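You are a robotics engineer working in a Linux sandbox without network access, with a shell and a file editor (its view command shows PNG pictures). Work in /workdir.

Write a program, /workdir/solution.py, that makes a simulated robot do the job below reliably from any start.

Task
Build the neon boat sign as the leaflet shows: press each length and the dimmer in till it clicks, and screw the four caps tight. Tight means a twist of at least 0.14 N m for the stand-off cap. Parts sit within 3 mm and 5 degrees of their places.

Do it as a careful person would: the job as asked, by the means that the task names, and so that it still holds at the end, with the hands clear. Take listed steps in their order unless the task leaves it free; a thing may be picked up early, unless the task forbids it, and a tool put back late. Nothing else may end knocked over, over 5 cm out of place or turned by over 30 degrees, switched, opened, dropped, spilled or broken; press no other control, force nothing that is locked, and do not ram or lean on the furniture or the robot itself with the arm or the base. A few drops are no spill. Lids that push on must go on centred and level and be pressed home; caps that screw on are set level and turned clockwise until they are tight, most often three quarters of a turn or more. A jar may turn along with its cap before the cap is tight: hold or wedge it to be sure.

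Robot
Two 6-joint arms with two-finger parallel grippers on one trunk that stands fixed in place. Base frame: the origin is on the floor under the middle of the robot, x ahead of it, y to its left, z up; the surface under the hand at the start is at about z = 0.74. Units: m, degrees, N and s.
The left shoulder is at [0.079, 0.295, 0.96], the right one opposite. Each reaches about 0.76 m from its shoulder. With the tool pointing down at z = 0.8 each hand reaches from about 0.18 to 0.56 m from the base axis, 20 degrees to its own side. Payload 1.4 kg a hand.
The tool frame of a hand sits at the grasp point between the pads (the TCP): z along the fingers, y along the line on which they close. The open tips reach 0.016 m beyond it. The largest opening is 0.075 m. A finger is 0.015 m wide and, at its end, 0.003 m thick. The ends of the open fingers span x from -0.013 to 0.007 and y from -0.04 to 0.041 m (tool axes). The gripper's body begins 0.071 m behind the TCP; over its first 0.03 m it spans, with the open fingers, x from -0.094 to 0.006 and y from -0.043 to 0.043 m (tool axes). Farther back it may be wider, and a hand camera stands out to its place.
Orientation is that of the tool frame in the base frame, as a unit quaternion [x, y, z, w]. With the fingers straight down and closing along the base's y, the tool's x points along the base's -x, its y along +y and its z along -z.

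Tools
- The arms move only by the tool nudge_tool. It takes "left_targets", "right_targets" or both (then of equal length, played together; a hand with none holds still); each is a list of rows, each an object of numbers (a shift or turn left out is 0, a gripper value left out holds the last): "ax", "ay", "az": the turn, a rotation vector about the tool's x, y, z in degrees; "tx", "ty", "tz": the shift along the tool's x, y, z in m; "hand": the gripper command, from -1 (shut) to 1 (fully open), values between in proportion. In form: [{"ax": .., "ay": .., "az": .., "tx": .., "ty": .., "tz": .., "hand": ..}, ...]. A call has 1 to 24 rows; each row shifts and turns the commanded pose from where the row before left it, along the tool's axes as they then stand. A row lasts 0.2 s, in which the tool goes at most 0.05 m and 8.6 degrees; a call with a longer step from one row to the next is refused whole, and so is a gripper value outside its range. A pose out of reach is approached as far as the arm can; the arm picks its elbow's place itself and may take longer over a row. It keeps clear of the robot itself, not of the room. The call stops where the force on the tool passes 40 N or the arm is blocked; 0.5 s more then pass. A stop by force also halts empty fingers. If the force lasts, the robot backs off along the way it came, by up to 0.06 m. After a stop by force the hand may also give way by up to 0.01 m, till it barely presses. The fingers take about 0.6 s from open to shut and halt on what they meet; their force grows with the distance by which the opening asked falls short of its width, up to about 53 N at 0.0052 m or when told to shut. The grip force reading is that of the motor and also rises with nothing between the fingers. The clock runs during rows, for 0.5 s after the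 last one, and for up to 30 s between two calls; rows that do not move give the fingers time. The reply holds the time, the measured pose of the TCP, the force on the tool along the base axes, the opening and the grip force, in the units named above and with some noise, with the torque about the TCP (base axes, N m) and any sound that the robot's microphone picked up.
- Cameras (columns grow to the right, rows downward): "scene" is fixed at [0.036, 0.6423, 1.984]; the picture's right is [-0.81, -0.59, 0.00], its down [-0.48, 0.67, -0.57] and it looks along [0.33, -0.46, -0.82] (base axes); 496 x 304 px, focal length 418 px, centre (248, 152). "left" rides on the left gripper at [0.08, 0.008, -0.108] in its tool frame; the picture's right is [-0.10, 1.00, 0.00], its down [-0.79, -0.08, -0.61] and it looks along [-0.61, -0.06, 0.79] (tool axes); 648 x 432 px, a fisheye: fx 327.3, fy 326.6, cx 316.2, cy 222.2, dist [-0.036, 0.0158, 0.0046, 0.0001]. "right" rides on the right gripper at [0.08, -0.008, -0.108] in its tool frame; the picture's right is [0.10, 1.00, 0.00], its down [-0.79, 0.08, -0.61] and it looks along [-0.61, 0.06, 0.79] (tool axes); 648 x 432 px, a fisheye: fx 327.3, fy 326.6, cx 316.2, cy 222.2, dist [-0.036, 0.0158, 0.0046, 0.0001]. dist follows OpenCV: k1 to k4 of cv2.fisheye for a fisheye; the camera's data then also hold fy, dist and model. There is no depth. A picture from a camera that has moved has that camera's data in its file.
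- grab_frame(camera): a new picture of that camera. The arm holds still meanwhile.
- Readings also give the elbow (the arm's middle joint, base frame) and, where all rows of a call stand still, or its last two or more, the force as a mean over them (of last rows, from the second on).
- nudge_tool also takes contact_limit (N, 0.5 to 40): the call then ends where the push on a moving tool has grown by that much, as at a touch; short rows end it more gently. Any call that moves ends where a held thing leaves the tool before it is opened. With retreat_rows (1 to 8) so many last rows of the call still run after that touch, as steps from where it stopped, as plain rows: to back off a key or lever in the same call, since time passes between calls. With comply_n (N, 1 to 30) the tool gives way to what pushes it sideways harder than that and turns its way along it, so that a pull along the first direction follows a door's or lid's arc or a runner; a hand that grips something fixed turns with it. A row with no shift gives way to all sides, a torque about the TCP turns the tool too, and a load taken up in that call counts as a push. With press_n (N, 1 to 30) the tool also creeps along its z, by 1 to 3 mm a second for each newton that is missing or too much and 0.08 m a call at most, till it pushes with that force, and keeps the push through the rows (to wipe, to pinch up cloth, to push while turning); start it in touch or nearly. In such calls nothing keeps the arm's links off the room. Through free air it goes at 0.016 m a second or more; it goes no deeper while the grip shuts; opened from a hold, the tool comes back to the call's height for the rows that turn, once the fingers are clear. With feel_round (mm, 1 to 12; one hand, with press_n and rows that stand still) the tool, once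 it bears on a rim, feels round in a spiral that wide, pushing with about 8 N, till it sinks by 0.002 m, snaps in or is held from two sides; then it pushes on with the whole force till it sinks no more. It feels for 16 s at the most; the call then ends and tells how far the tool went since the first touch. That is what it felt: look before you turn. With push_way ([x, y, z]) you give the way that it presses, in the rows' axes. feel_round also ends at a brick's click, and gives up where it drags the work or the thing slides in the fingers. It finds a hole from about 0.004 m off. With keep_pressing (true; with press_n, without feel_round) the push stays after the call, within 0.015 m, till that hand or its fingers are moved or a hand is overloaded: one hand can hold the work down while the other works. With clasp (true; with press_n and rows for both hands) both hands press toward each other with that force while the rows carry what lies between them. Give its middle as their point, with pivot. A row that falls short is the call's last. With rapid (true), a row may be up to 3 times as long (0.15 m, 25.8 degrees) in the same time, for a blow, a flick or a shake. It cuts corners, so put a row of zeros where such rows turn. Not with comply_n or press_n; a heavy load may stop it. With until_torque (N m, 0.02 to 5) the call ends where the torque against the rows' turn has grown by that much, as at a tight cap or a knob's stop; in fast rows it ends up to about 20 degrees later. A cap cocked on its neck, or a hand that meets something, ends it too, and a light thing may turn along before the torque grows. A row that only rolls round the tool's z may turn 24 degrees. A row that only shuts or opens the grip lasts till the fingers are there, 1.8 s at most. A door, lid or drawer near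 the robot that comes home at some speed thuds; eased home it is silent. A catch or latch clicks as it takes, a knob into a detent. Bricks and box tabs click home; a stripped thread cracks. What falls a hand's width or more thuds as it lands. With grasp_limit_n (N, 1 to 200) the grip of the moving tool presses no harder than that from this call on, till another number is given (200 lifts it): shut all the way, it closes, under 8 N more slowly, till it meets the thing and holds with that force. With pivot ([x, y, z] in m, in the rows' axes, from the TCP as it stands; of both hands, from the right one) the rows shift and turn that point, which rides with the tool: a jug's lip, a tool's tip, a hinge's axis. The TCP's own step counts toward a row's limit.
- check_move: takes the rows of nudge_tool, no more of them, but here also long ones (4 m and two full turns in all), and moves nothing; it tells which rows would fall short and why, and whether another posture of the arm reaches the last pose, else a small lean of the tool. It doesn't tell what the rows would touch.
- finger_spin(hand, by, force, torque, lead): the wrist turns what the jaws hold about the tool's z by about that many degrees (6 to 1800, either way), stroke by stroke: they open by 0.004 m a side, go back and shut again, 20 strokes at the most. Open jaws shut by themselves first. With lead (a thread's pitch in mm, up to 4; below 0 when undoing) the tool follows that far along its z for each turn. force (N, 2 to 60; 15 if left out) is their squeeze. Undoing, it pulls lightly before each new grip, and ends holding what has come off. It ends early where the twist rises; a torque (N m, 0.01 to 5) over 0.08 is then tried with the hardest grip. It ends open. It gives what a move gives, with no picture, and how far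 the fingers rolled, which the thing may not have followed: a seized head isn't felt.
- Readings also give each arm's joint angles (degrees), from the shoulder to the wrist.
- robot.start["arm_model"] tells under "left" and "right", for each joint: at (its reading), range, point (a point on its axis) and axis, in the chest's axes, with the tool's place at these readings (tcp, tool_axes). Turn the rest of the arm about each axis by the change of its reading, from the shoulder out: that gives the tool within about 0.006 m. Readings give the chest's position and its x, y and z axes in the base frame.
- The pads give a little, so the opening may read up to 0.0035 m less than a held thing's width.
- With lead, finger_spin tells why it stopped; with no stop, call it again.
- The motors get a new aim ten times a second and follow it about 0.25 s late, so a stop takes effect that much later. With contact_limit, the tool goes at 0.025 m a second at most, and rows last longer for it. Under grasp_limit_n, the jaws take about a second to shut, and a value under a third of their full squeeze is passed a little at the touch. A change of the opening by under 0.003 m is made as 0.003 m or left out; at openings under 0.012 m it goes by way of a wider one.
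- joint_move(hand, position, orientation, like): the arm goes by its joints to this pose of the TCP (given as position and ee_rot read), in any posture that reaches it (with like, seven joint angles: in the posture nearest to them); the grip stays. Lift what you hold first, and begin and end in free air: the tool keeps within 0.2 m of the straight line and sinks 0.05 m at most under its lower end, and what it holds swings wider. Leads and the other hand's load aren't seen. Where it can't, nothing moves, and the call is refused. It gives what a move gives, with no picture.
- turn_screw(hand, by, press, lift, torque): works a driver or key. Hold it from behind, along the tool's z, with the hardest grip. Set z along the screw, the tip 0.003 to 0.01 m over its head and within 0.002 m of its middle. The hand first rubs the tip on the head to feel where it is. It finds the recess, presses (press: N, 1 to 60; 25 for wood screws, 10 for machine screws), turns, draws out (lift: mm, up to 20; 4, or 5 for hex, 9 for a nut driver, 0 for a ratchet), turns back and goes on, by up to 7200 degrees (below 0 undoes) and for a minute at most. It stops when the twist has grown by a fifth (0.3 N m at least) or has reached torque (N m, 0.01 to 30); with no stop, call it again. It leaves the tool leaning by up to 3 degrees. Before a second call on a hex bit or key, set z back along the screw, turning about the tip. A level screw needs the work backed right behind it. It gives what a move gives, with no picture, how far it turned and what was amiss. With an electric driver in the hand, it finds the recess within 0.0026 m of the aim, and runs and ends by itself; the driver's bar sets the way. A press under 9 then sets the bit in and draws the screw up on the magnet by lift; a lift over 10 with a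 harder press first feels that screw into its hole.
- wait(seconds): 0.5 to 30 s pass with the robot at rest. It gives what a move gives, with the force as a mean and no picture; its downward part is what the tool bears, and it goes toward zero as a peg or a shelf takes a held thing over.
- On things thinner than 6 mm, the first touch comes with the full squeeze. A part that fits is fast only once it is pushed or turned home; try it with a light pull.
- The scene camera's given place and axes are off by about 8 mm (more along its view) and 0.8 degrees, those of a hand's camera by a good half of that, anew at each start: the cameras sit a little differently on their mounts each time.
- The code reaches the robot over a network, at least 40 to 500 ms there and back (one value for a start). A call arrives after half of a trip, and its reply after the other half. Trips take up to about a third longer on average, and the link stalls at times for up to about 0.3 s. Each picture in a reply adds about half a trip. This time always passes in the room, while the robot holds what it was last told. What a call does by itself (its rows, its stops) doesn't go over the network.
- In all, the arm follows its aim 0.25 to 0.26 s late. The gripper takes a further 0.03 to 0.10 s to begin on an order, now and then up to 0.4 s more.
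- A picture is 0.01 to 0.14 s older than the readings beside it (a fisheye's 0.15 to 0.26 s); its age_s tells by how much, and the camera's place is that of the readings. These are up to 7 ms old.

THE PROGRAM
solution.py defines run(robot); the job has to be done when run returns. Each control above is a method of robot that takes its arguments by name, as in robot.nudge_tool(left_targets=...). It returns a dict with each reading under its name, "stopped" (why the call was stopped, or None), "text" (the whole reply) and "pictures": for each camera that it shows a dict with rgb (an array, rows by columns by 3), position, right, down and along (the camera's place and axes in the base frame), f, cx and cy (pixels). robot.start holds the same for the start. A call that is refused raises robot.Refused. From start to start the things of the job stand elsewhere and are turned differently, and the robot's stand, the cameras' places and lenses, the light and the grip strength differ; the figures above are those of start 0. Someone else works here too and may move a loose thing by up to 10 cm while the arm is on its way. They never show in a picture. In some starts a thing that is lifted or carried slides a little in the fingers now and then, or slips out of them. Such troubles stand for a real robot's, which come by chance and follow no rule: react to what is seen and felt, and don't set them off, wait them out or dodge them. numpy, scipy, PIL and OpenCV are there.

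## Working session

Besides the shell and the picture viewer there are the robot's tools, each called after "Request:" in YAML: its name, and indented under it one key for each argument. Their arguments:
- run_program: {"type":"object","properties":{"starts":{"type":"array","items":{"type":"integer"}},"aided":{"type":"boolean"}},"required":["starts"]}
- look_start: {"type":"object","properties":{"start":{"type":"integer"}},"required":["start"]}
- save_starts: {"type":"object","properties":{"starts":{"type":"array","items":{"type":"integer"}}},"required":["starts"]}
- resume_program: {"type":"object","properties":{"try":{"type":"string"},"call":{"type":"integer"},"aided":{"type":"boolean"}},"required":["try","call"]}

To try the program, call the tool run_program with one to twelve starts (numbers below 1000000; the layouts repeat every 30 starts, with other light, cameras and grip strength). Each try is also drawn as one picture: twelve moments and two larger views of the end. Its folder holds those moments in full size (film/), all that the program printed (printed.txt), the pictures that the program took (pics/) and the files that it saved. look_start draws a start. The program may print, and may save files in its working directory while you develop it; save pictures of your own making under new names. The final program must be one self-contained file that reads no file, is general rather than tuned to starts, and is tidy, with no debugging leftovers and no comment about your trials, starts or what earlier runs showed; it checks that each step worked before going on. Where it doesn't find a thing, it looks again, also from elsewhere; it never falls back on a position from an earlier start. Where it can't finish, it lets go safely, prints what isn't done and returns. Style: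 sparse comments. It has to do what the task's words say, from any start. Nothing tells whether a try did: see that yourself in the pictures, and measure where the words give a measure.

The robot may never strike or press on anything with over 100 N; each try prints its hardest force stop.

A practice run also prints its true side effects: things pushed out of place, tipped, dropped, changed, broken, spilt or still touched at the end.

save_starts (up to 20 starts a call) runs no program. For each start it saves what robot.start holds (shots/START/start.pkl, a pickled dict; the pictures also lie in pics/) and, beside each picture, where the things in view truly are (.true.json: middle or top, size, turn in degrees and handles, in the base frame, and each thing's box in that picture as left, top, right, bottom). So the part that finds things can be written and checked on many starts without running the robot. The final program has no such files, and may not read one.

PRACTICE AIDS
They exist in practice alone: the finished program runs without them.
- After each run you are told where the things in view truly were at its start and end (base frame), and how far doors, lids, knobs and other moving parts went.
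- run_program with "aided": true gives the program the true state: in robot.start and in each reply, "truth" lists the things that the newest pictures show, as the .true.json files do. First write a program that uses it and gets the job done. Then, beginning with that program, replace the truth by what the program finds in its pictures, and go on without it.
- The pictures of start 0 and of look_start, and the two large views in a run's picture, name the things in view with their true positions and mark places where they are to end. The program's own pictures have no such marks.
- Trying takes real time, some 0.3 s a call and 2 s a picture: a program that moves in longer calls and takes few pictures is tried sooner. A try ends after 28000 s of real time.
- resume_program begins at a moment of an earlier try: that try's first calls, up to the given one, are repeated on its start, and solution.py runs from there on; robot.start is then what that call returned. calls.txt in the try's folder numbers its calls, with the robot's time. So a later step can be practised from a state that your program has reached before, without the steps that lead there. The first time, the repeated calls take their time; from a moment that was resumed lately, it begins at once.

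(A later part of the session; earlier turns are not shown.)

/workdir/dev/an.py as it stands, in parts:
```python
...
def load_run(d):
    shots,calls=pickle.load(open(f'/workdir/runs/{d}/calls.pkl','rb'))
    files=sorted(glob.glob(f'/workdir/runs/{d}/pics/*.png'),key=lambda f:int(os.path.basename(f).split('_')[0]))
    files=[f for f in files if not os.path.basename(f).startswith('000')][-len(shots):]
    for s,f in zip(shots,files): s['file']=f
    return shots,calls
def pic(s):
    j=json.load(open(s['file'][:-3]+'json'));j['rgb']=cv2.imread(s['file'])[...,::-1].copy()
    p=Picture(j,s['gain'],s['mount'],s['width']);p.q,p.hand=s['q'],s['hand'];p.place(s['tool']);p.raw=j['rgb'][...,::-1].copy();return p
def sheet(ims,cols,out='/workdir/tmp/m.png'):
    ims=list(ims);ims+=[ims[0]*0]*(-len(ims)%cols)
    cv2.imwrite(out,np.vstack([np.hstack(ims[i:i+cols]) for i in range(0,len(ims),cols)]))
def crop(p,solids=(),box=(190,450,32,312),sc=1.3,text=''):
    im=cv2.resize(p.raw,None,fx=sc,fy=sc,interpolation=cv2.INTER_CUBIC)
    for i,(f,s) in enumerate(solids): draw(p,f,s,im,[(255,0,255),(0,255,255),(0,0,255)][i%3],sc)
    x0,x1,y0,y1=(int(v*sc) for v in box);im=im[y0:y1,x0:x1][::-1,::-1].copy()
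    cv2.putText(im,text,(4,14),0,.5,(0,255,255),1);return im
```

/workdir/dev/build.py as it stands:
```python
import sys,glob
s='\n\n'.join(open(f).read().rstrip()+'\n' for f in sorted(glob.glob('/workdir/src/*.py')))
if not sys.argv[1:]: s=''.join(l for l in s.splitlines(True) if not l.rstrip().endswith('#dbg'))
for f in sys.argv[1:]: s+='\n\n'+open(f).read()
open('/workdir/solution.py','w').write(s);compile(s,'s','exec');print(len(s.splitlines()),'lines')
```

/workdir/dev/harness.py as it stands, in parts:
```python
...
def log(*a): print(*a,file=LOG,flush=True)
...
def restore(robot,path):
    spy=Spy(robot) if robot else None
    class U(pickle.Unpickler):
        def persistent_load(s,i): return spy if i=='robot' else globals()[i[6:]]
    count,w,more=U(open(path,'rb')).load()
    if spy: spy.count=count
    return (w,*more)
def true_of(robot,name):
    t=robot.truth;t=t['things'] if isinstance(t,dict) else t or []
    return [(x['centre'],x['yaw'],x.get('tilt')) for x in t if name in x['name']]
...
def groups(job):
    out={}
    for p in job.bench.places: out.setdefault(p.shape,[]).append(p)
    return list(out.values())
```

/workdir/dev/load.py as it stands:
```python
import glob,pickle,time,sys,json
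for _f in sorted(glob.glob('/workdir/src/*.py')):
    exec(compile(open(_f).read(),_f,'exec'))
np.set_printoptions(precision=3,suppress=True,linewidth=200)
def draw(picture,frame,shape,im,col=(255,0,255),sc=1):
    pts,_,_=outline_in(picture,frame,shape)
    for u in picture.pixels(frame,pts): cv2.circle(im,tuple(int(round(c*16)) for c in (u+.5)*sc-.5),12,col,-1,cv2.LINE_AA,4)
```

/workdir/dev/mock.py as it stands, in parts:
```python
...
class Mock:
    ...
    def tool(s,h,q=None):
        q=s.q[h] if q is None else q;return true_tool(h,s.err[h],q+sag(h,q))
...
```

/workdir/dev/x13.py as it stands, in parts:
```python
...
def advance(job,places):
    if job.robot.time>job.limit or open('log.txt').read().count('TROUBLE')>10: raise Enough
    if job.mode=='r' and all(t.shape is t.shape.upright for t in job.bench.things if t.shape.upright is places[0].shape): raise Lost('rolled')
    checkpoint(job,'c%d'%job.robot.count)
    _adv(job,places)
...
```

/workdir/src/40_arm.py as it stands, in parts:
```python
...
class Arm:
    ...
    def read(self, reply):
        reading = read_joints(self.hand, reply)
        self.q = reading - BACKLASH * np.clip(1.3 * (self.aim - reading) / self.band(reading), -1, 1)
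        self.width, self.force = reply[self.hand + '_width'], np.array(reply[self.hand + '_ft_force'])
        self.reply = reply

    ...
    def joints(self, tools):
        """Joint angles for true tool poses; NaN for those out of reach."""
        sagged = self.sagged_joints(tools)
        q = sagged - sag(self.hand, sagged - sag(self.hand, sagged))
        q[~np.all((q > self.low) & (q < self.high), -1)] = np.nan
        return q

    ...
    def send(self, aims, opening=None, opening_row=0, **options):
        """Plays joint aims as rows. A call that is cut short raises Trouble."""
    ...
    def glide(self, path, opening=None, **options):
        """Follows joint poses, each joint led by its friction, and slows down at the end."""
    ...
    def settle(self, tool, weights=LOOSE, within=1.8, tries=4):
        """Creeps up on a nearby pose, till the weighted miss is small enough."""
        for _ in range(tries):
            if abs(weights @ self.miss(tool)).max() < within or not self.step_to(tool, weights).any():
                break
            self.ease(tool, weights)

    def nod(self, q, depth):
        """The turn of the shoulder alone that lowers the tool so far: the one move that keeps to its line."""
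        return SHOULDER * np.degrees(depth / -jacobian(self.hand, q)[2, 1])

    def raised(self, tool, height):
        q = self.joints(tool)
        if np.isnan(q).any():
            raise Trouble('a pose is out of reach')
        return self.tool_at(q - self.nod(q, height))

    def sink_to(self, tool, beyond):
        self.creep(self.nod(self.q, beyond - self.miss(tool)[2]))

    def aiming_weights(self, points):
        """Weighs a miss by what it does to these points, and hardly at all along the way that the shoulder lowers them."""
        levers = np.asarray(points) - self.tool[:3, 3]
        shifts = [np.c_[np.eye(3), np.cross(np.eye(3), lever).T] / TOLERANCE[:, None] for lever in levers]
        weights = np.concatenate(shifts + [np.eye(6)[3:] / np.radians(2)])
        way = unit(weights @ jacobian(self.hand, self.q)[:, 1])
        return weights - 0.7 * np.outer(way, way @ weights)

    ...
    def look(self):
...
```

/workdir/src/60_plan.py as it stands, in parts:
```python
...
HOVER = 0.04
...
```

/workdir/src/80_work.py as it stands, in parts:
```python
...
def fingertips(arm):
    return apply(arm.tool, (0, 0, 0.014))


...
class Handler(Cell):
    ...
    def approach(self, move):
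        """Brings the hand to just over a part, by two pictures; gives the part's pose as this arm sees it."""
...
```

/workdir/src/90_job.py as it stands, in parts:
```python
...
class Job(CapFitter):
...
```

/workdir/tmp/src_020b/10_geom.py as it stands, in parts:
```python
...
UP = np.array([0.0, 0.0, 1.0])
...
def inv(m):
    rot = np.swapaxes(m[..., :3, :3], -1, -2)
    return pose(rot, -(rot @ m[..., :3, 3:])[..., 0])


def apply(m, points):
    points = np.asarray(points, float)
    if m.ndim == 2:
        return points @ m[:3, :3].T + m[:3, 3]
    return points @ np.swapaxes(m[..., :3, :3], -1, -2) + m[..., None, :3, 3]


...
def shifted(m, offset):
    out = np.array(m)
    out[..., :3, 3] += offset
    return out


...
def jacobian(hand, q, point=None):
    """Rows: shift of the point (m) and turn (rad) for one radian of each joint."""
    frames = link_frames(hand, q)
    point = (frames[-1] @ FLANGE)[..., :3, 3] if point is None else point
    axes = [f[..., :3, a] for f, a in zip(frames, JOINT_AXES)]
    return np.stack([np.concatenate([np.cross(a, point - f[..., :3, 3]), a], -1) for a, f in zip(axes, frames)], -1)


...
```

```bash
cd /workdir; grep -B3 -m1 "^MOVE" runs/022_start10/log.txt | cut -c1-150; grep "^checkpoint" runs/022_start10/log.txt | head -3; grep -m1 "^checkpoint c" runs/022_start{0,1,16,26,18}/log.txt; head -3 runs/022_start10/calls.txt; sed -n '60,70p' runs/022_start10/calls.txt
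cat > dev/x14.py <<'E'
CK,IDX='/workdir/runs/022_start10/ck_c58.pkl',9
def roll_over(self, move):
    arm, thing = move.arm, move.thing
    lies = self.approach(move)
    touch = lies @ move.hold
    def note(t): p=arm.look();SHOTS[-1].update(lies=lies,shape=thing.shape.name);log(t,p.number,apply(inv(lies),arm.tool[:3,3])*1000-move.hold[:3,3]*1000,'F',arm.force,'w %.1f'%(arm.width*1000),'lead',arm.aim-arm.q,true_of(self.robot,thing.shape.name.split()[-1]))
    arm.settle(arm.raised(touch, 0.006), arm.aiming_weights([fingertips(arm)]), 2);note('above')
    arm.sink_to(touch, 0.003 + 0.025 * jacobian(arm.hand, arm.q)[2, 1] ** 2);note('touch')
    for w in np.linspace(.013,.069,9)[1:]:
        arm.send([arm.aim+arm.nod(arm.q,.0006)],w);note('spread')
    arm.glide(arm.joints(np.array([shifted(touch, height * UP) for height in (0.015, HOVER)])));note('up')
Job.roll_over=roll_over
@guarded
def run(robot):
    job,=restore(robot,CK);job.advance(groups(job)[IDX])
E
```

```text
  FOOT 24 eye [-134.3   -89.68   78.93] [37.1, 2.7] False
  crease 0.07
  spot 24 long gleam 51 1.00 sd 1.9 [-3.04  0.27 -1.15  0.    0.05 -0.11]
MOVE long gleam left cost 1.5 roll None from [0.71 0.27 0.74] to [ 0.11 -0.05] hold [-7.34 -0.77 28.35] tilt 48 t 122.8 call 55
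checkpoint survey call 52 t 101.7
checkpoint c52 call 52 t 101.7
checkpoint c65 call 65 t 140.9
runs/022_start0/log.txt:checkpoint c52 call 52 t 99.9
runs/022_start1/log.txt:checkpoint c52 call 52 t 86.3
runs/022_start16/log.txt:checkpoint c51 call 51 t 89.3
runs/022_start26/log.txt:checkpoint c52 call 52 t 104.3
runs/022_start18/log.txt:checkpoint c52 call 52 t 99.4
1 1.2 s joint_move
2 4.7 s nudge_tool
3 5.8 s joint_move
60 132.9 s nudge_tool
61 134.8 s nudge_tool
62 136.6 s nudge_tool
63 138.8 s nudge_tool
64 140.9 s nudge_tool
65 141.2 s grab_frame
66 145.2 s nudge_tool
67 145.6 s grab_frame
68 150.8 s nudge_tool
69 151.2 s grab_frame
70 153.5 s nudge_tool
```

```bash
cd /workdir; sed -i 's/ck_c58/ck_c52/' dev/x14.py; python3 dev/build.py dev/harness.py dev/x14.py
```

```text
2342 lines
```

Request:
resume_program:
  try: "022_start10"
  call: 52
  aided: true

```text
start 10: the program ran to its end; ended at 149 s after 32 calls; force stops 0; side effects: none; picture: runs/023_start10/film.png
truly, at the start (base frame, m): sign backboard middle [0.487, -0.135, 0.758], turned -89.0 degrees; neon wave middle [0.285, -0.404, 0.748], turned -86.0 degrees; neon wave middle [0.684, -0.569, 0.748], turned 27.0 degrees; neon hull middle [0.294, 0.05, 0.748], turned -86.0 degrees; neon deck line middle [0.477, 0.347, 0.746], turned -34.0 degrees; neon mast middle [0.388, 0.132, 0.748], turned -3.0 degrees; neon pennant middle [0.284, 0.347, 0.746], turned 118.0 degrees; neon mainsail middle [0.699, 0.147, 0.748], turned -143.0 degrees; neon jib middle [0.504, 0.168, 0.748], turned -70.0 degrees; neon sun middle [0.388, -0.612, 0.748], turned -120.0 degrees; neon horizon middle [0.495, -0.418, 0.746], turned 72.0 degrees; long neon gleam middle [0.721, 0.263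, 0.746], turned -25.0 degrees; short neon gleam middle [0.387, 0.253, 0.746], turned -83.0 degrees; neon gull middle [0.568, -0.59, 0.748], turned -150.0 degrees; neon gull middle [0.42, -0.47, 0.748], turned 68.0 degrees; dimmer middle [0.356, 0.392, 0.75], turned 75.0 degrees
truly, at the end (base frame, m): sign backboard middle [0.487, -0.135, 0.758], turned -89.0 degrees; neon wave middle [0.285, -0.404, 0.748], turned -86.0 degrees; neon wave middle [0.684, -0.569, 0.748], turned 27.0 degrees; neon deck line middle [0.477, 0.347, 0.746], turned -34.0 degrees; neon mast middle [0.388, 0.132, 0.748], turned -3.0 degrees; neon mainsail middle [0.699, 0.147, 0.748], turned -143.0 degrees; neon jib middle [0.504, 0.168, 0.748], turned -70.0 degrees; neon sun middle [0.388, -0.612, 0.748], turned -120.0 degrees; neon horizon middle [0.495, -0.418, 0.746], turned 72.0 degrees; long neon gleam middle [0.72, 0.261, 0.746], turned -24.0 degrees; neon gull middle [0.568, -0.59, 0.748], turned -150.0 degrees; neon gull middle [0.42, -0.47, 0.748], turned 68.0 degrees; stand-off cap middle [0.581, -0.463, 0.746], turned -70.0 degrees; stand-off cap middle [0.34, -0.474, 0.746], turned 19.0 degrees; stand-off cap middle [0.741, -0.437, 0.746], turned -43.0 degrees; stand-off cap middle [0.294, -0.295, 0.746], turned -146.0 degrees
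```

```bash
cd /workdir; cat runs/023_start10/log.txt | tail -14 | sed 's/  */ /g' | cut -c1-260; cat > tmp/rv.py <<'E'
exec(open('/workdir/dev/an.py').read())
shots,_=load_run(sys.argv[1]);ims=[]
for n,s in enumerate(shots):
    if 'lies' in s: ims.append(crop(pic(s),box=(210,430,110,260),sc=1.5,text=str(n)))
sheet(ims,4)
E
python3 tmp/rv.py 023_start10
```

```text
 ways [56.1, 2.7, 19.0]
 spot 1 long gleam 51 1.00 sd 3.7 [ 1.73 0.3 0.51 0.02 0.08 -0.52]
 close 44 0.98 [-2.47 1.59 -0.64 -0. 0. -0.03] open 0.013 z -0.1
above 3 [4.39 1.64 9.98] F [-0.3 0.1 1.9] w 13.3 lead [-0.07 2.38 0.19 1.59 0.83 -1.13] [([0.721, 0.263, 0.746], -25.0, 90)]
touch 4 [ 1.75 -1.4 -2.05] F [-4.9 1. 5.1] w 13.3 lead [ 0.08 3.2 -0. 1.48 0.67 -0.77] [([0.721, 0.263, 0.746], -25.0, 90)]
spread 5 [-1.65 -2.13 -9.88] F [-0.9 0.4 3.8] w 20.4 lead [ 0.01 2.74 -0.37 1.49 0.61 -0.65] [([0.72, 0.261, 0.746], -24.0, 90)]
spread 6 [ -3.01 -1.43 -12.17] F [-9.4 -0.1 4.7] w 27.2 lead [-0.1 2.71 -0.63 1.64 0.58 -0.66] [([0.72, 0.261, 0.746], -24.0, 90)]
spread 7 [ -2.94 -4.35 -11.78] F [-10.3 -0.4 4.7] w 34.0 lead [-0.03 2.71 -0.4 1.18 1.21 -0.44] [([0.72, 0.261, 0.746], -24.0, 90)]
spread 8 [ -3.14 -7.18 -11.26] F [-13.3 -0.3 5.9] w 40.8 lead [ 0.05 2.8 -0.31 0.74 1.71 -0.22] [([0.72, 0.261, 0.746], -24.0, 90)]
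spread 9 [ -2.73 -9.09 -10.38] F [ 0.3 -0.6 7.4] w 47.6 lead [0.05 2.66 0.26 0.15 2.33 0.12] [([0.72, 0.261, 0.746], -24.0, 90)]
spread 10 [ -2.71 -13.22 -9.87] F [-5.3 -0.3 7.3] w 54.1 lead [ 0.26 2.88 0.09 -0.12 2.82 0.34] [([0.72, 0.261, 0.746], -24.0, 90)]
spread 11 [ -3.1 -17.03 -9.07] F [-12.3 0.3 7.2] w 61.9 lead [ 0.38 3.06 0.05 -0.59 3.45 0.68] [([0.72, 0.261, 0.746], -24.0, 90)]
spread 12 [ -2.39 -19.2 -7.97] F [0.7 0. 7.9] w 68.3 lead [ 0.46 2.99 0.52 -1.05 3.92 0.87] [([0.72, 0.261, 0.746], -24.0, 90)]
up 13 [ 1.48 -0.16 38.83] F [ 3.7 -0.1 -3.3] w 69.0 lead [ 0.72 -2.52 -1.56 1.93 0.84 0.65] [([0.72, 0.261, 0.746], -24.0, 90)]
```

View /workdir/tmp/m.png

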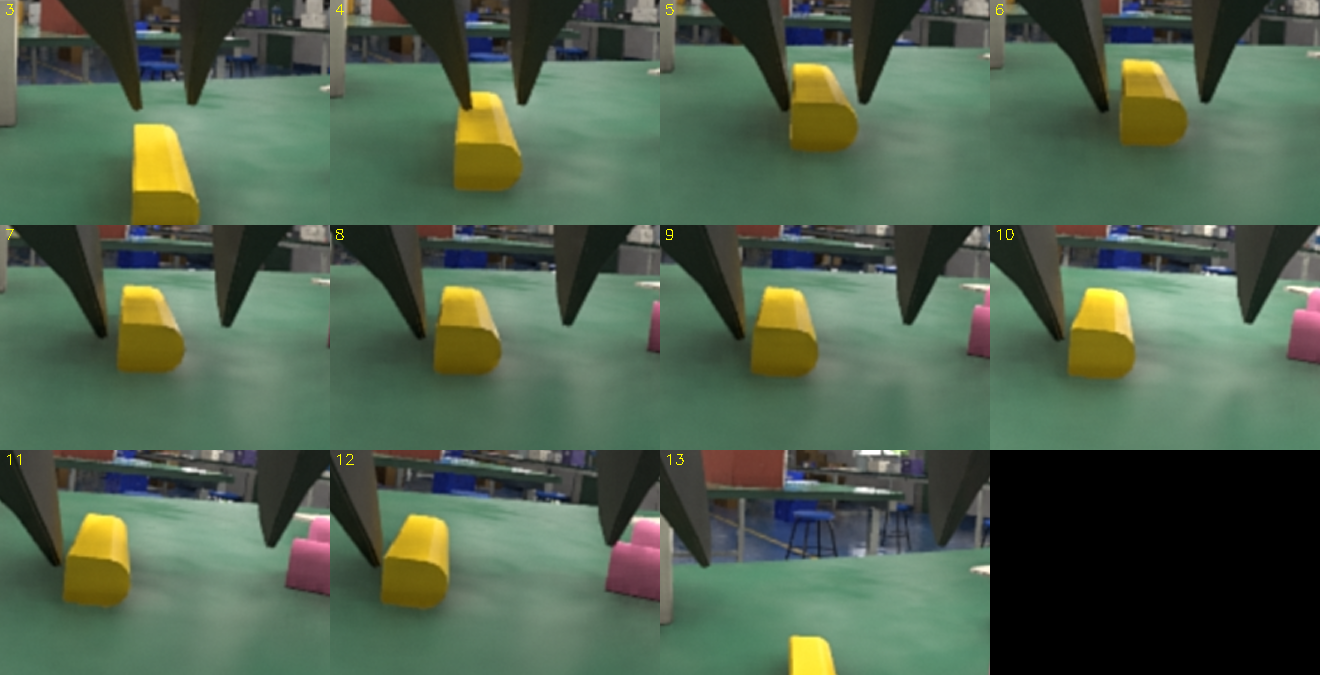

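```bash
cd /workdir; wc -l src/*.py; ls runs | tail -20; cat src/10_geom.py src/40_arm.py
```

```text
   175 src/10_geom.py
   159 src/20_shapes.py
   439 src/30_vision.py
   291 src/40_arm.py
   170 src/50_bench.py
   262 src/60_plan.py
   146 src/70_hands.py
   348 src/80_work.py
   106 src/85_caps.py
   154 src/90_job.py
  2250 total
018_start6
018_start9
019_start0
020_start1
020_start10
020_start12
020_start20
020_start28
021_start26
022_start0
022_start1
022_start10
022_start12
022_start16
022_start18
022_start20
022_start22
022_start26
022_start28
023_start10
"""Builds the neon boat sign with two arms, working from the hand cameras."""
import contextlib
import functools
import itertools

import cv2
import numpy as np
from scipy.spatial.transform import Rotation

TABLE_Z = 0.74
BOARD_Z = 0.7665
UP = np.array([0.0, 0.0, 1.0])
DOWN = np.diag([-1.0, 1.0, -1.0])
SIDE = {'left': 1, 'right': -1}


class Trouble(Exception):
    """A step did not work out; it may be tried again."""


# ---------------------------------------------------------------- geometry

def pose(rot=None, pos=(0.0, 0.0, 0.0)):
    rot, pos = np.eye(3) if rot is None else np.asarray(rot), np.asarray(pos, float)
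    out = np.zeros(np.broadcast_shapes(rot.shape[:-2], pos.shape[:-1]) + (4, 4))
    out[..., :3, :3], out[..., :3, 3], out[..., 3, 3] = rot, pos, 1
    return out


def turn(axis, degrees):
    a = np.radians(degrees)
    i, j = (axis + 1) % 3, (axis + 2) % 3
    out = np.zeros(np.shape(a) + (3, 3))
    out[..., axis, axis] = 1
    out[..., i, i] = out[..., j, j] = np.cos(a)
    out[..., j, i], out[..., i, j] = np.sin(a), -np.sin(a)
    return out


def inv(m):
    rot = np.swapaxes(m[..., :3, :3], -1, -2)
    return pose(rot, -(rot @ m[..., :3, 3:])[..., 0])


def apply(m, points):
    points = np.asarray(points, float)
    if m.ndim == 2:
        return points @ m[:3, :3].T + m[:3, 3]
    return points @ np.swapaxes(m[..., :3, :3], -1, -2) + m[..., None, :3, 3]


def twist(x):
    return pose(Rotation.from_rotvec(x[3:]).as_matrix(), x[:3])


def untwist(m):
    return np.concatenate([m[..., :3, 3], Rotation.from_matrix(m[..., :3, :3]).as_rotvec()], -1)


def shifted(m, offset):
    out = np.array(m)
    out[..., :3, 3] += offset
    return out


def flat_pose(x, y, z, yaw):
    return pose(turn(2, yaw), np.stack(np.broadcast_arrays(x, y, z), -1))


def yaw_of(m):
    return np.degrees(np.arctan2(m[..., 1, 0], m[..., 0, 0]))


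def unit(v):
    return v / np.maximum(np.linalg.norm(v, axis=-1, keepdims=True), 1e-12)


def norm(v):
    return np.linalg.norm(v, axis=-1)


def angle_between(a, b):
    return np.degrees(np.arccos(np.clip(np.sum(unit(a) * unit(b), -1), -1, 1)))


def blend(a, b, count):
    """Poses on the straight way from a to b, without a."""
    t = np.arange(1, count + 1)[:, None] / count
    spin = untwist(inv(a) @ b)[3:]
    return pose(a[:3, :3] @ Rotation.from_rotvec(spin * t).as_matrix(), a[:3, 3] + t * (b[:3, 3] - a[:3, 3]))


def grid(*axes):
    return np.stack(np.meshgrid(*axes, indexing='ij'), -1).reshape(-1, len(axes))


# ---------------------------------------------------------------- kinematics

JOINT_AXES = (2, 1, 1, 1, 2, 0)
LINKS = ((0.02, 0, 0), (0, 0, 0.264), (0.245, 0, 0.06), (0.0741, 0, 0), (0, 0, 0))
FLANGE = pose([[0, 0, 1], [0, 1, 0], [-1, 0, 0]], (0.1663, 0, -0.044))
LINK_MASSES = ((1, 1.47, (0, 0, 0.13)), (2, 0.98, (0.12, 0, 0.055)), (3, 0.47, (0.055, 0, 0.03)),
               (4, 0.4, (0, 0, 0)), (5, 0.75, (0.07, 0, -0.01)))
HAND_BALLS = np.array([(0.063, 0, -0.115, 0.039), (-0.03, 0, -0.057, 0.08)])  # centre and radius
BASE_CORNER = (0.158, 0.425, 0.845)


def arm_root(hand):
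    return np.array([0.06, 0.3 * SIDE[hand], 0.96])


def link_frames(hand, q):
    frames = [pose(turn(2, q[..., 0]), arm_root(hand))]
    for j in range(1, 6):
        frames.append(frames[-1] @ pose(turn(JOINT_AXES[j], q[..., j]), LINKS[j - 1]))
    return frames


def forward(hand, q):
    return link_frames(hand, q)[-1] @ FLANGE


def inverse(hand, m):
    """Joint angles for tool poses; NaN where the arm is too short."""
    rot = m[..., :3, :3]
    wrist = m[..., :3, 3] - 0.1663 * rot[..., 2] - 0.044 * rot[..., 0] - arm_root(hand)
    q1 = np.degrees(np.arctan2(wrist[..., 1], wrist[..., 0]))
    local = turn(2, -q1) @ rot
    q5 = np.degrees(np.arcsin(np.clip(local[..., 1, 2], -1, 1)))
    pitch = np.arctan2(-local[..., 2, 2], local[..., 0, 2])
    rest = turn(2, -q5) @ turn(1, -np.degrees(pitch)) @ local
    q6 = np.degrees(np.arctan2(rest[..., 2, 1], rest[..., 1, 1]))
    out = np.hypot(wrist[..., 0], wrist[..., 1]) - 0.02 - 0.0741 * np.cos(pitch)
    high = wrist[..., 2] + 0.0741 * np.sin(pitch)
    a, b, d = 0.264, np.hypot(0.245, 0.06), np.hypot(out, high)
    with np.errstate(invalid='ignore'):
        q2 = np.degrees(np.arctan2(out, high) - np.arccos((a * a + d * d - b * b) / (2 * a * d)))
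        q3 = np.degrees(np.pi / 2 - np.arccos((a * a + b * b - d * d) / (2 * a * b)) + np.arctan2(0.06, 0.245))
    return np.stack([q1, q2, q3, np.degrees(pitch) - q2 - q3, q5, q6], -1)


def jacobian(hand, q, point=None):
    """Rows: shift of the point (m) and turn (rad) for one radian of each joint."""
    frames = link_frames(hand, q)
    point = (frames[-1] @ FLANGE)[..., :3, 3] if point is None else point
    axes = [f[..., :3, a] for f, a in zip(frames, JOINT_AXES)]
    return np.stack([np.concatenate([np.cross(a, point - f[..., :3, 3]), a], -1) for a, f in zip(axes, frames)], -1)


def off_body(hand, q):
    """The room between the hand and the robot's base or the arm's post, as the robot itself reckons it."""
    balls = apply(forward(hand, q), HAND_BALLS[:, :3])
    base, post = norm((abs(balls) - BASE_CORNER).clip(0)), norm(balls[..., :2] - arm_root(hand)[:2]) - 0.053
    return (np.minimum(base, post) - HAND_BALLS[:, 3]).min(-1)


def weight_torque(hand, q):
    frames = link_frames(hand, q)
    torque, mass, moment = np.zeros(np.shape(q)), 0.0, 0.0
    for j, m, centre in LINK_MASSES[::-1]:
        mass += m
        moment = moment + m * (frames[j][..., :3, :3] @ np.array(centre, float) + frames[j][..., :3, 3])
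        lever, axis = moment - mass * frames[j][..., :3, 3], frames[j][..., :3, JOINT_AXES[j]]
        torque[..., j] = 9.81 * (lever[..., 0] * axis[..., 1] - lever[..., 1] * axis[..., 0])
    return torque


def read_joints(hand, reply):
    """Joint readings, sharpened by the finer reading of the tool's position."""
    j, side = reply[hand + '_joint angles'], SIDE[hand]
    q = np.array([-side * j[0], j[1], j[3] - 90, j[4], side * (j[5] - 90), -side * j[6]])
    jac = np.radians(jacobian(hand, q)[:3])
    miss = np.array(reply[hand + '_position']) - forward(hand, q)[:3, 3]
    return q + jac.T @ np.linalg.solve(jac @ jac.T + np.eye(3) * 0.002 ** 2, miss)

# ---------------------------------------------------------------- the arms

# Joint offsets (degrees), then shift and turn of the arm's root and of its flange.
ERROR_MEAN = np.r_[np.zeros(8), -0.003, 0, -0.014, np.zeros(7)]
ERROR_SPREAD = np.r_[0.4, 0.6, 0.6, 2.5, 2, 0.7, np.array([9, 4, 3]) * MM, np.radians([0.2, 0.5, 0.5]),
                     np.array([8, 5, 7]) * MM, np.radians([0.7, 0.9, 4.5])]
SAG = np.array([0, 0.045, 0.022, 0.254, 0.607, 0])  # degrees per N m
BACKLASH = np.array([0.177, 0.097, 0.035, 0.057, 0.108, 0.066])
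STIFFNESS = np.radians([80, 80, 80, 10, 10, 10])  # N m per degree
BIAS = np.array([0, -0.22, 0.05, -0.2, 0.04, 0])  # the middle of a joint's friction, degrees
JITTER = np.array([0.06, 0.14, 0.22, 0.13, 0.08, 0.1])  # how exactly a joint stops after a run
STICK = np.array([0.12, 0.17, 0.5, 0.15, 0.16, 0.1])  # and after a small step
LOW, HIGH = np.array([-100, -70, -68, -84, -78, -113]), np.array([100, 108, 74, 84, 78, 113])
ACROSS = 72  # how far an arm may swing in front of the trunk
SUBSETS, SHOULDER = grid(*[(0, 1)] * 6), np.eye(6)[1]
MOST_LEAD = np.repeat((9.9, 7.8), 3)  # a joint that is led farther counts as blocked
MOST_PUSH, BODY_GAP = 44, 0.012
PUSHES = grid(*[np.linspace(-0.35, 0.35, 15)] * 2, (-1,))
TOLERANCE = np.array([0.0005, 0.0005, 0.0012])
LOOSE = np.diag(1 / np.r_[0.001, 0.001, 0.001, np.radians([2.5, 2.5, 2])])


def sag(hand, q):
    torque = weight_torque(hand, q)
    return SAG * torque + np.array([0, 0, 0, 0.16, 0, 0]) * np.tanh(torque / 0.1)


def true_tool(hand, errors, sagged):
    root = pose(None, arm_root(hand))
    return root @ twist(errors[6:12]) @ inv(root) @ forward(hand, sagged + errors[:6]) @ twist(errors[12:])


class Arm:
    """One arm: knows its true pose from its calibration, and steers its joints through their friction."""

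    def __init__(self, robot, hand):
        self.robot, self.hand = robot, hand
        self.errors, self.mount, self.gain = ERROR_MEAN.copy(), MOUNT[hand], np.ones(3)
        self.aim, self.adrift, self.clicked = read_joints(hand, robot.start), True, False
        self.low, self.high, self.trails = LOW.copy(), HIGH.copy(), np.zeros((2, 6, 3)).tolist()
        (self.low if hand == 'left' else self.high)[0] = -SIDE[hand] * ACROSS
        self.read(robot.start)

    def band(self, q):
        """How far a joint's reading trails its aim."""
        load = abs(weight_torque(self.hand, q))
        return np.array([0.35, 0.06, 1.1, 1.12, 1.03, 0.8]) + load * (0, 0.15, 0, 0, 0, 0)

    def hear(self, reply):
        self.clicked |= 'snap' in reply['text']

    def read(self, reply):
        reading = read_joints(self.hand, reply)
        self.q = reading - BACKLASH * np.clip(1.3 * (self.aim - reading) / self.band(reading), -1, 1)
        self.width, self.force = reply[self.hand + '_width'], np.array(reply[self.hand + '_ft_force'])
        self.reply = reply

    def tool_at(self, q):
        return true_tool(self.hand, self.errors, q + sag(self.hand, q))

    @property
    def tool(self):
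        return self.tool_at(self.q)

    def sagged_joints(self, tools):
        root = pose(None, arm_root(self.hand))
        nominal = (root @ inv(twist(self.errors[6:12])) @ inv(root)) @ tools @ inv(twist(self.errors[12:]))
        return inverse(self.hand, nominal) - self.errors[:6]

    def joints(self, tools):
        """Joint angles for true tool poses; NaN for those out of reach."""
        sagged = self.sagged_joints(tools)
        q = sagged - sag(self.hand, sagged - sag(self.hand, sagged))
        q[~np.all((q > self.low) & (q < self.high), -1)] = np.nan
        return q

    def near(self, tool, offset):
        """The shifted pose, leaned so that the sticky elbow need not turn on the way between the two."""
        q = self.sagged_joints(tool)
        leans = Rotation.from_rotvec(np.outer(np.linspace(-0.06, 0.06, 41), turn(2, np.nan_to_num(q[0]))[:, 1]))
        tools = pose(leans.as_matrix() @ tool[:3, :3], tool[:3, 3] + offset)
        bend = abs(self.joints(tools)[:, 2] - self.joints(tool)[2])
        return shifted(tool, offset) if np.isnan(bend).all() else tools[np.nanargmin(bend)]

    def send(self, aims, opening=None, opening_row=0, **options):
        """Plays joint aims as rows. A call that is cut short raises Trouble."""
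        if self.adrift:
            self.jump(self.aim)
        rows, last = [], self.aim
        for aim in aims:
            for count in range(1, 200):
                poses = forward(self.hand, np.linspace(last, aim, count + 1))
                steps = untwist(inv(poses[:-1]) @ poses[1:])
                if norm(steps[:, :3]).max() < 0.048 and norm(steps[:, 3:]).max() < np.radians(8.4):
                    break
            rows += [dict(zip(('tx', 'ty', 'tz', 'ax', 'ay', 'az'), map(float, (*s[:3], *np.degrees(s[3:]))))) for s in steps]
            last = aim
        for row, width in zip(rows[opening_row:], () if opening is None else np.atleast_1d(opening)):
            row['hand'] = float(np.clip(2 * width / WIDE_OPEN - 1, -1, 1))
        self.aim = last
        for first in range(0, len(rows), 24):
            try:
                reply = self.robot.nudge_tool(**{self.hand + '_targets': rows[first:first + 24]}, **options)
            except self.robot.Refused as refusal:
                reply = dict(self.reply, stopped=str(refusal), text='')
            self.hear(reply)
            if reply['stopped'] or 'out of reach' in reply['text']:
                self.aim, self.adrift = read_joints(self.hand, reply), True
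                self.read(reply)
                raise Trouble(reply['stopped'] or 'a pose is out of reach')
        self.read(reply)

    def jump(self, q):
        """Moves by an absolute command, which also makes the aim known again."""
        tool, side = forward(self.hand, q), SIDE[self.hand]
        like = [-side * q[0], q[1], 0, q[2] + 90, q[3], side * q[4] + 90, -side * q[5]]
        self.adrift = False
        try:
            reply = self.robot.joint_move(hand=self.hand, position=tool[:3, 3].tolist(), like=[float(a) for a in like],
                                          orientation=Rotation.from_matrix(tool[:3, :3]).as_quat().tolist())
        except self.robot.Refused:
            return
        self.aim = q
        self.hear(reply)
        self.read(reply)

    def lead(self, q, way):
        """The aim, less the angle, at which joints that turn this way come to rest."""
        back, forth = np.array([[np.median(seen[-25:]) for seen in side] for side in self.trails])
        return BIAS + way * (self.band(q) + BACKLASH) + (1 - way) / 2 * back + (1 + way) / 2 * forth

    def learn_friction(self, step):
        trail = self.aim - self.q - BIAS - np.sign(step) * (self.band(self.q) + BACKLASH)
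        for j in np.flatnonzero((abs(step) > 1.2) & (abs(trail) < 0.8)):
            self.trails[int(step[j] > 0)][j].append(trail[j])

    def glide(self, path, opening=None, **options):
        """Follows joint poses, each joint led by its friction, and slows down at the end."""
        if not len(path) or np.isnan(path).any():
            raise Trouble('a pose is out of reach')
        aims, last, lead = [], self.q, self.aim - self.q
        for q in path:
            lead = np.where(abs(q - last) > 0.3, self.lead(q, np.sign(q - last)), lead)
            aims.append(q + lead)
            last, step = q, q - last
        longest = max(abs(step).max(), 0.1)
        ending = [aims[-1] - step * rest / longest for rest in (5, 2, 0.6, 0, 0) if rest < longest]
        self.send(aims[:-1] + ending, opening, **options)
        self.learn_friction(step)
        self.adrift = abs(self.q - last).max() > 2.5
        if self.adrift: log('  ADRIFT',self.q-last) #dbg

    def miss(self, tool, q=None):
        now = self.tool_at(self.q if q is None else q)
        return np.r_[tool[:3, 3] - now[:3, 3], Rotation.from_matrix(tool[:3, :3] @ now[:3, :3].T).as_rotvec()]

    def step_to(self, tool, weights):
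        """A joint move to a nearby pose, leaving still those joints whose jitter would do more harm than good."""
        def solve(parts, miss):
            return np.linalg.solve(np.swapaxes(parts, -1, -2) @ parts + np.eye(6) * 0.01, (miss @ parts)[..., None])[..., 0]

        jac, miss = weights @ np.radians(jacobian(self.hand, self.q)), weights @ self.miss(tool)
        steps = solve(jac * SUBSETS[:, None], miss)
        jitter = np.where(abs(steps) > 1.2, JITTER, STICK) * SUBSETS * norm(jac.T)
        best = (norm(steps @ jac.T - miss) ** 2 + norm(jitter) ** 2).argmin()
        step = steps[best] + solve(jac * SUBSETS[best], weights @ self.miss(tool, self.q + steps[best]))
        return step * SUBSETS[best]

    def creep(self, step):
        """A short, slow move: takes up the slack in the joints that have to turn, then turns them together."""
        if not np.all((self.q + step > self.low - 2) & (self.q + step < self.high + 2)):
            raise Trouble('a pose is out of reach')
        way, middle = np.sign(step), self.lead(self.q, 0)
        start = self.q + np.where(way == 0, middle + 0.85 * (self.aim - self.q - middle), self.lead(self.q, way))
        start = np.where((way * (self.aim - start) > 0) & (abs(step) < 0.5), self.aim, start)
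        aims = np.linspace(start, start + step, int(abs(step).max() / 1.2) + 2)
        self.send([*aims[int(abs(start - self.aim).max() < 0.6):], aims[-1]])
        self.learn_friction(step)

    def ease(self, tool, weights=LOOSE):
        self.creep(self.step_to(tool, weights))

    def settle(self, tool, weights=LOOSE, within=1.8, tries=4):
        """Creeps up on a nearby pose, till the weighted miss is small enough."""
        for _ in range(tries):
            if abs(weights @ self.miss(tool)).max() < within or not self.step_to(tool, weights).any():
                break
            self.ease(tool, weights)

    def nod(self, q, depth):
        """The turn of the shoulder alone that lowers the tool so far: the one move that keeps to its line."""
        return SHOULDER * np.degrees(depth / -jacobian(self.hand, q)[2, 1])

    def raised(self, tool, height):
        q = self.joints(tool)
        if np.isnan(q).any():
            raise Trouble('a pose is out of reach')
        return self.tool_at(q - self.nod(q, height))

    def sink_to(self, tool, beyond):
        self.creep(self.nod(self.q, beyond - self.miss(tool)[2]))

    def aiming_weights(self, points):
        """Weighs a miss by what it does to these points, and hardly at all along the way that the shoulder lowers them."""
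        levers = np.asarray(points) - self.tool[:3, 3]
        shifts = [np.c_[np.eye(3), np.cross(np.eye(3), lever).T] / TOLERANCE[:, None] for lever in levers]
        weights = np.concatenate(shifts + [np.eye(6)[3:] / np.radians(2)])
        way = unit(weights @ jacobian(self.hand, self.q)[:, 1])
        return weights - 0.7 * np.outer(way, way @ weights)

    def pushes(self, q, point, slants=PUSHES):
        """For pushes of various slants: the joints' leads for each newton downward, and the most newtons to be had."""
        leads = slants @ jacobian(self.hand, q, point)[..., :3, :] / STIFFNESS
        most = np.minimum(1 / (abs(leads) / MOST_LEAD).max(-1), MOST_PUSH)
        room, left = off_body(self.hand, q)[..., None], off_body(self.hand, q[..., None, :] + leads * most[..., None])
        return leads, most * np.where(left < np.minimum(room, BODY_GAP), (room - BODY_GAP).clip(0) / (room - left).clip(1e-9), 1)

    def push(self, point, force):
        """Bears down on what the hand touches, at a slant if need be; tells whether the joints had that much to give."""
        leads, most = self.pushes(self.q, point)
        best = (np.minimum(most, force) - 8 * norm(PUSHES[:, :2]) ** 2).argmax()
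        aim = self.q + leads[best] * min(most[best], force)
        self.send([*np.linspace(self.aim, aim, int(abs(aim - self.aim).max() / 2.5) + 2)[1:], aim])
        log('    push %.0f of %.0f slant'%(force,most[best]),PUSHES[best,:2],'F',self.force,'lead',self.aim-self.q,'w %.1f'%(self.width*1000),self.clicked) #dbg
        return most[best] >= force

    def grip(self, opening, **options):
        """Moves the fingers; before they open, it takes the strain off the joints."""
        try:
            self.send([self.q + self.lead(self.q, 0)] * 2 if opening else [self.aim], opening, -1, **options)
        except Trouble:
            self.send([self.aim], opening, **options)

    def look(self):
        reply = self.robot.grab_frame(camera=self.hand)
        self.hear(reply)
        shot = reply['pictures'][self.hand]
        self.gain = table_gain(shot['rgb'], self.gain)
        picture = Picture(shot, self.gain, self.mount, self.width)
        picture.q, picture.hand = self.q, self.hand
        picture.place(self.tool)
        return picture


class Calibration:
    """Finds the arms' errors and the board's place from pictures of the board."""

    def __init__(self, arms):
        self.arms, self.views, self.board = arms, [], flat_pose(0.45, 0, BOARD_Z, 90)

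    def add(self, picture, fit):
        if not self.views:
            self.board = flat_pose(*fit.pose[:2, 3], BOARD_Z, yaw_of(fit.pose))
        floor = np.diag(np.r_[[0.0003] * 3, np.radians([0.07] * 3)] ** 2)
        weight = np.linalg.cholesky(np.linalg.inv(np.linalg.inv(fit.information + np.eye(6) * 10) + floor)).T
        self.views.append([picture.hand, picture.q + sag(picture.hand, picture.q), inv(fit.pose) @ picture.camera, weight])
        self.solve(3 if len(self.views) < 20 else 1)

    def move_board(self, seen):
        board = flat_pose(*seen[:2, 3], BOARD_Z, yaw_of(seen))
        for view in self.views:
            view[2] = inv(board) @ self.board @ view[2]
        self.board = board

    def solve(self, rounds):
        groups = {hand: [np.array(c) for c in zip(*(v[1:] for v in self.views if v[0] == hand))] for hand in self.arms}

        def misses(hand, errors, board):
            q, cameras, weights = groups[hand]
            seen = cameras @ inv(self.arms[hand].mount)
            modelled = inv(flat_pose(*board[:2], BOARD_Z, board[2])) @ true_tool(hand, errors, q)
            spin = Rotation.from_matrix(modelled[:, :3, :3] @ np.swapaxes(seen[:, :3, :3], 1, 2)).as_rotvec()
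            return (weights @ np.c_[modelled[:, :3, 3] - seen[:, :3, 3], spin][..., None])[..., 0]

        spread = np.r_[ERROR_SPREAD, ERROR_SPREAD, 0.1, 0.1, 20]
        for _ in range(rounds):
            x = np.concatenate([arm.errors for arm in self.arms.values()] + [self.board[:2, 3], [yaw_of(self.board)]])
            normal, gradient = np.eye(39), (x - np.r_[ERROR_MEAN, ERROR_MEAN, x[36:]]) / spread
            for number, hand in enumerate(self.arms):
                if not groups[hand]:
                    continue
                own = np.r_[18 * number:18 * number + 18, 36:39]
                values = np.array([misses(hand, v[:18], v[18:]) for v in x[own] + np.r_[[np.zeros(21)], np.diag(spread[own]) * 1e-4]])
                trust = np.repeat(1 / (1 + norm(values[0]) ** 2 / 100), 6)
                jac = (values[1:] - values[0]).reshape(21, -1) / 1e-4
                normal[np.ix_(own, own)] += (jac * trust) @ jac.T
                gradient[own] += (jac * trust) @ values[0].ravel()
            x -= np.linalg.solve(normal, gradient) * spread
            for number, arm in enumerate(self.arms.values()):
                arm.errors = x[18 * number:18 * number + 18]
            self.board = flat_pose(*x[36:38], BOARD_Z, x[38])
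```

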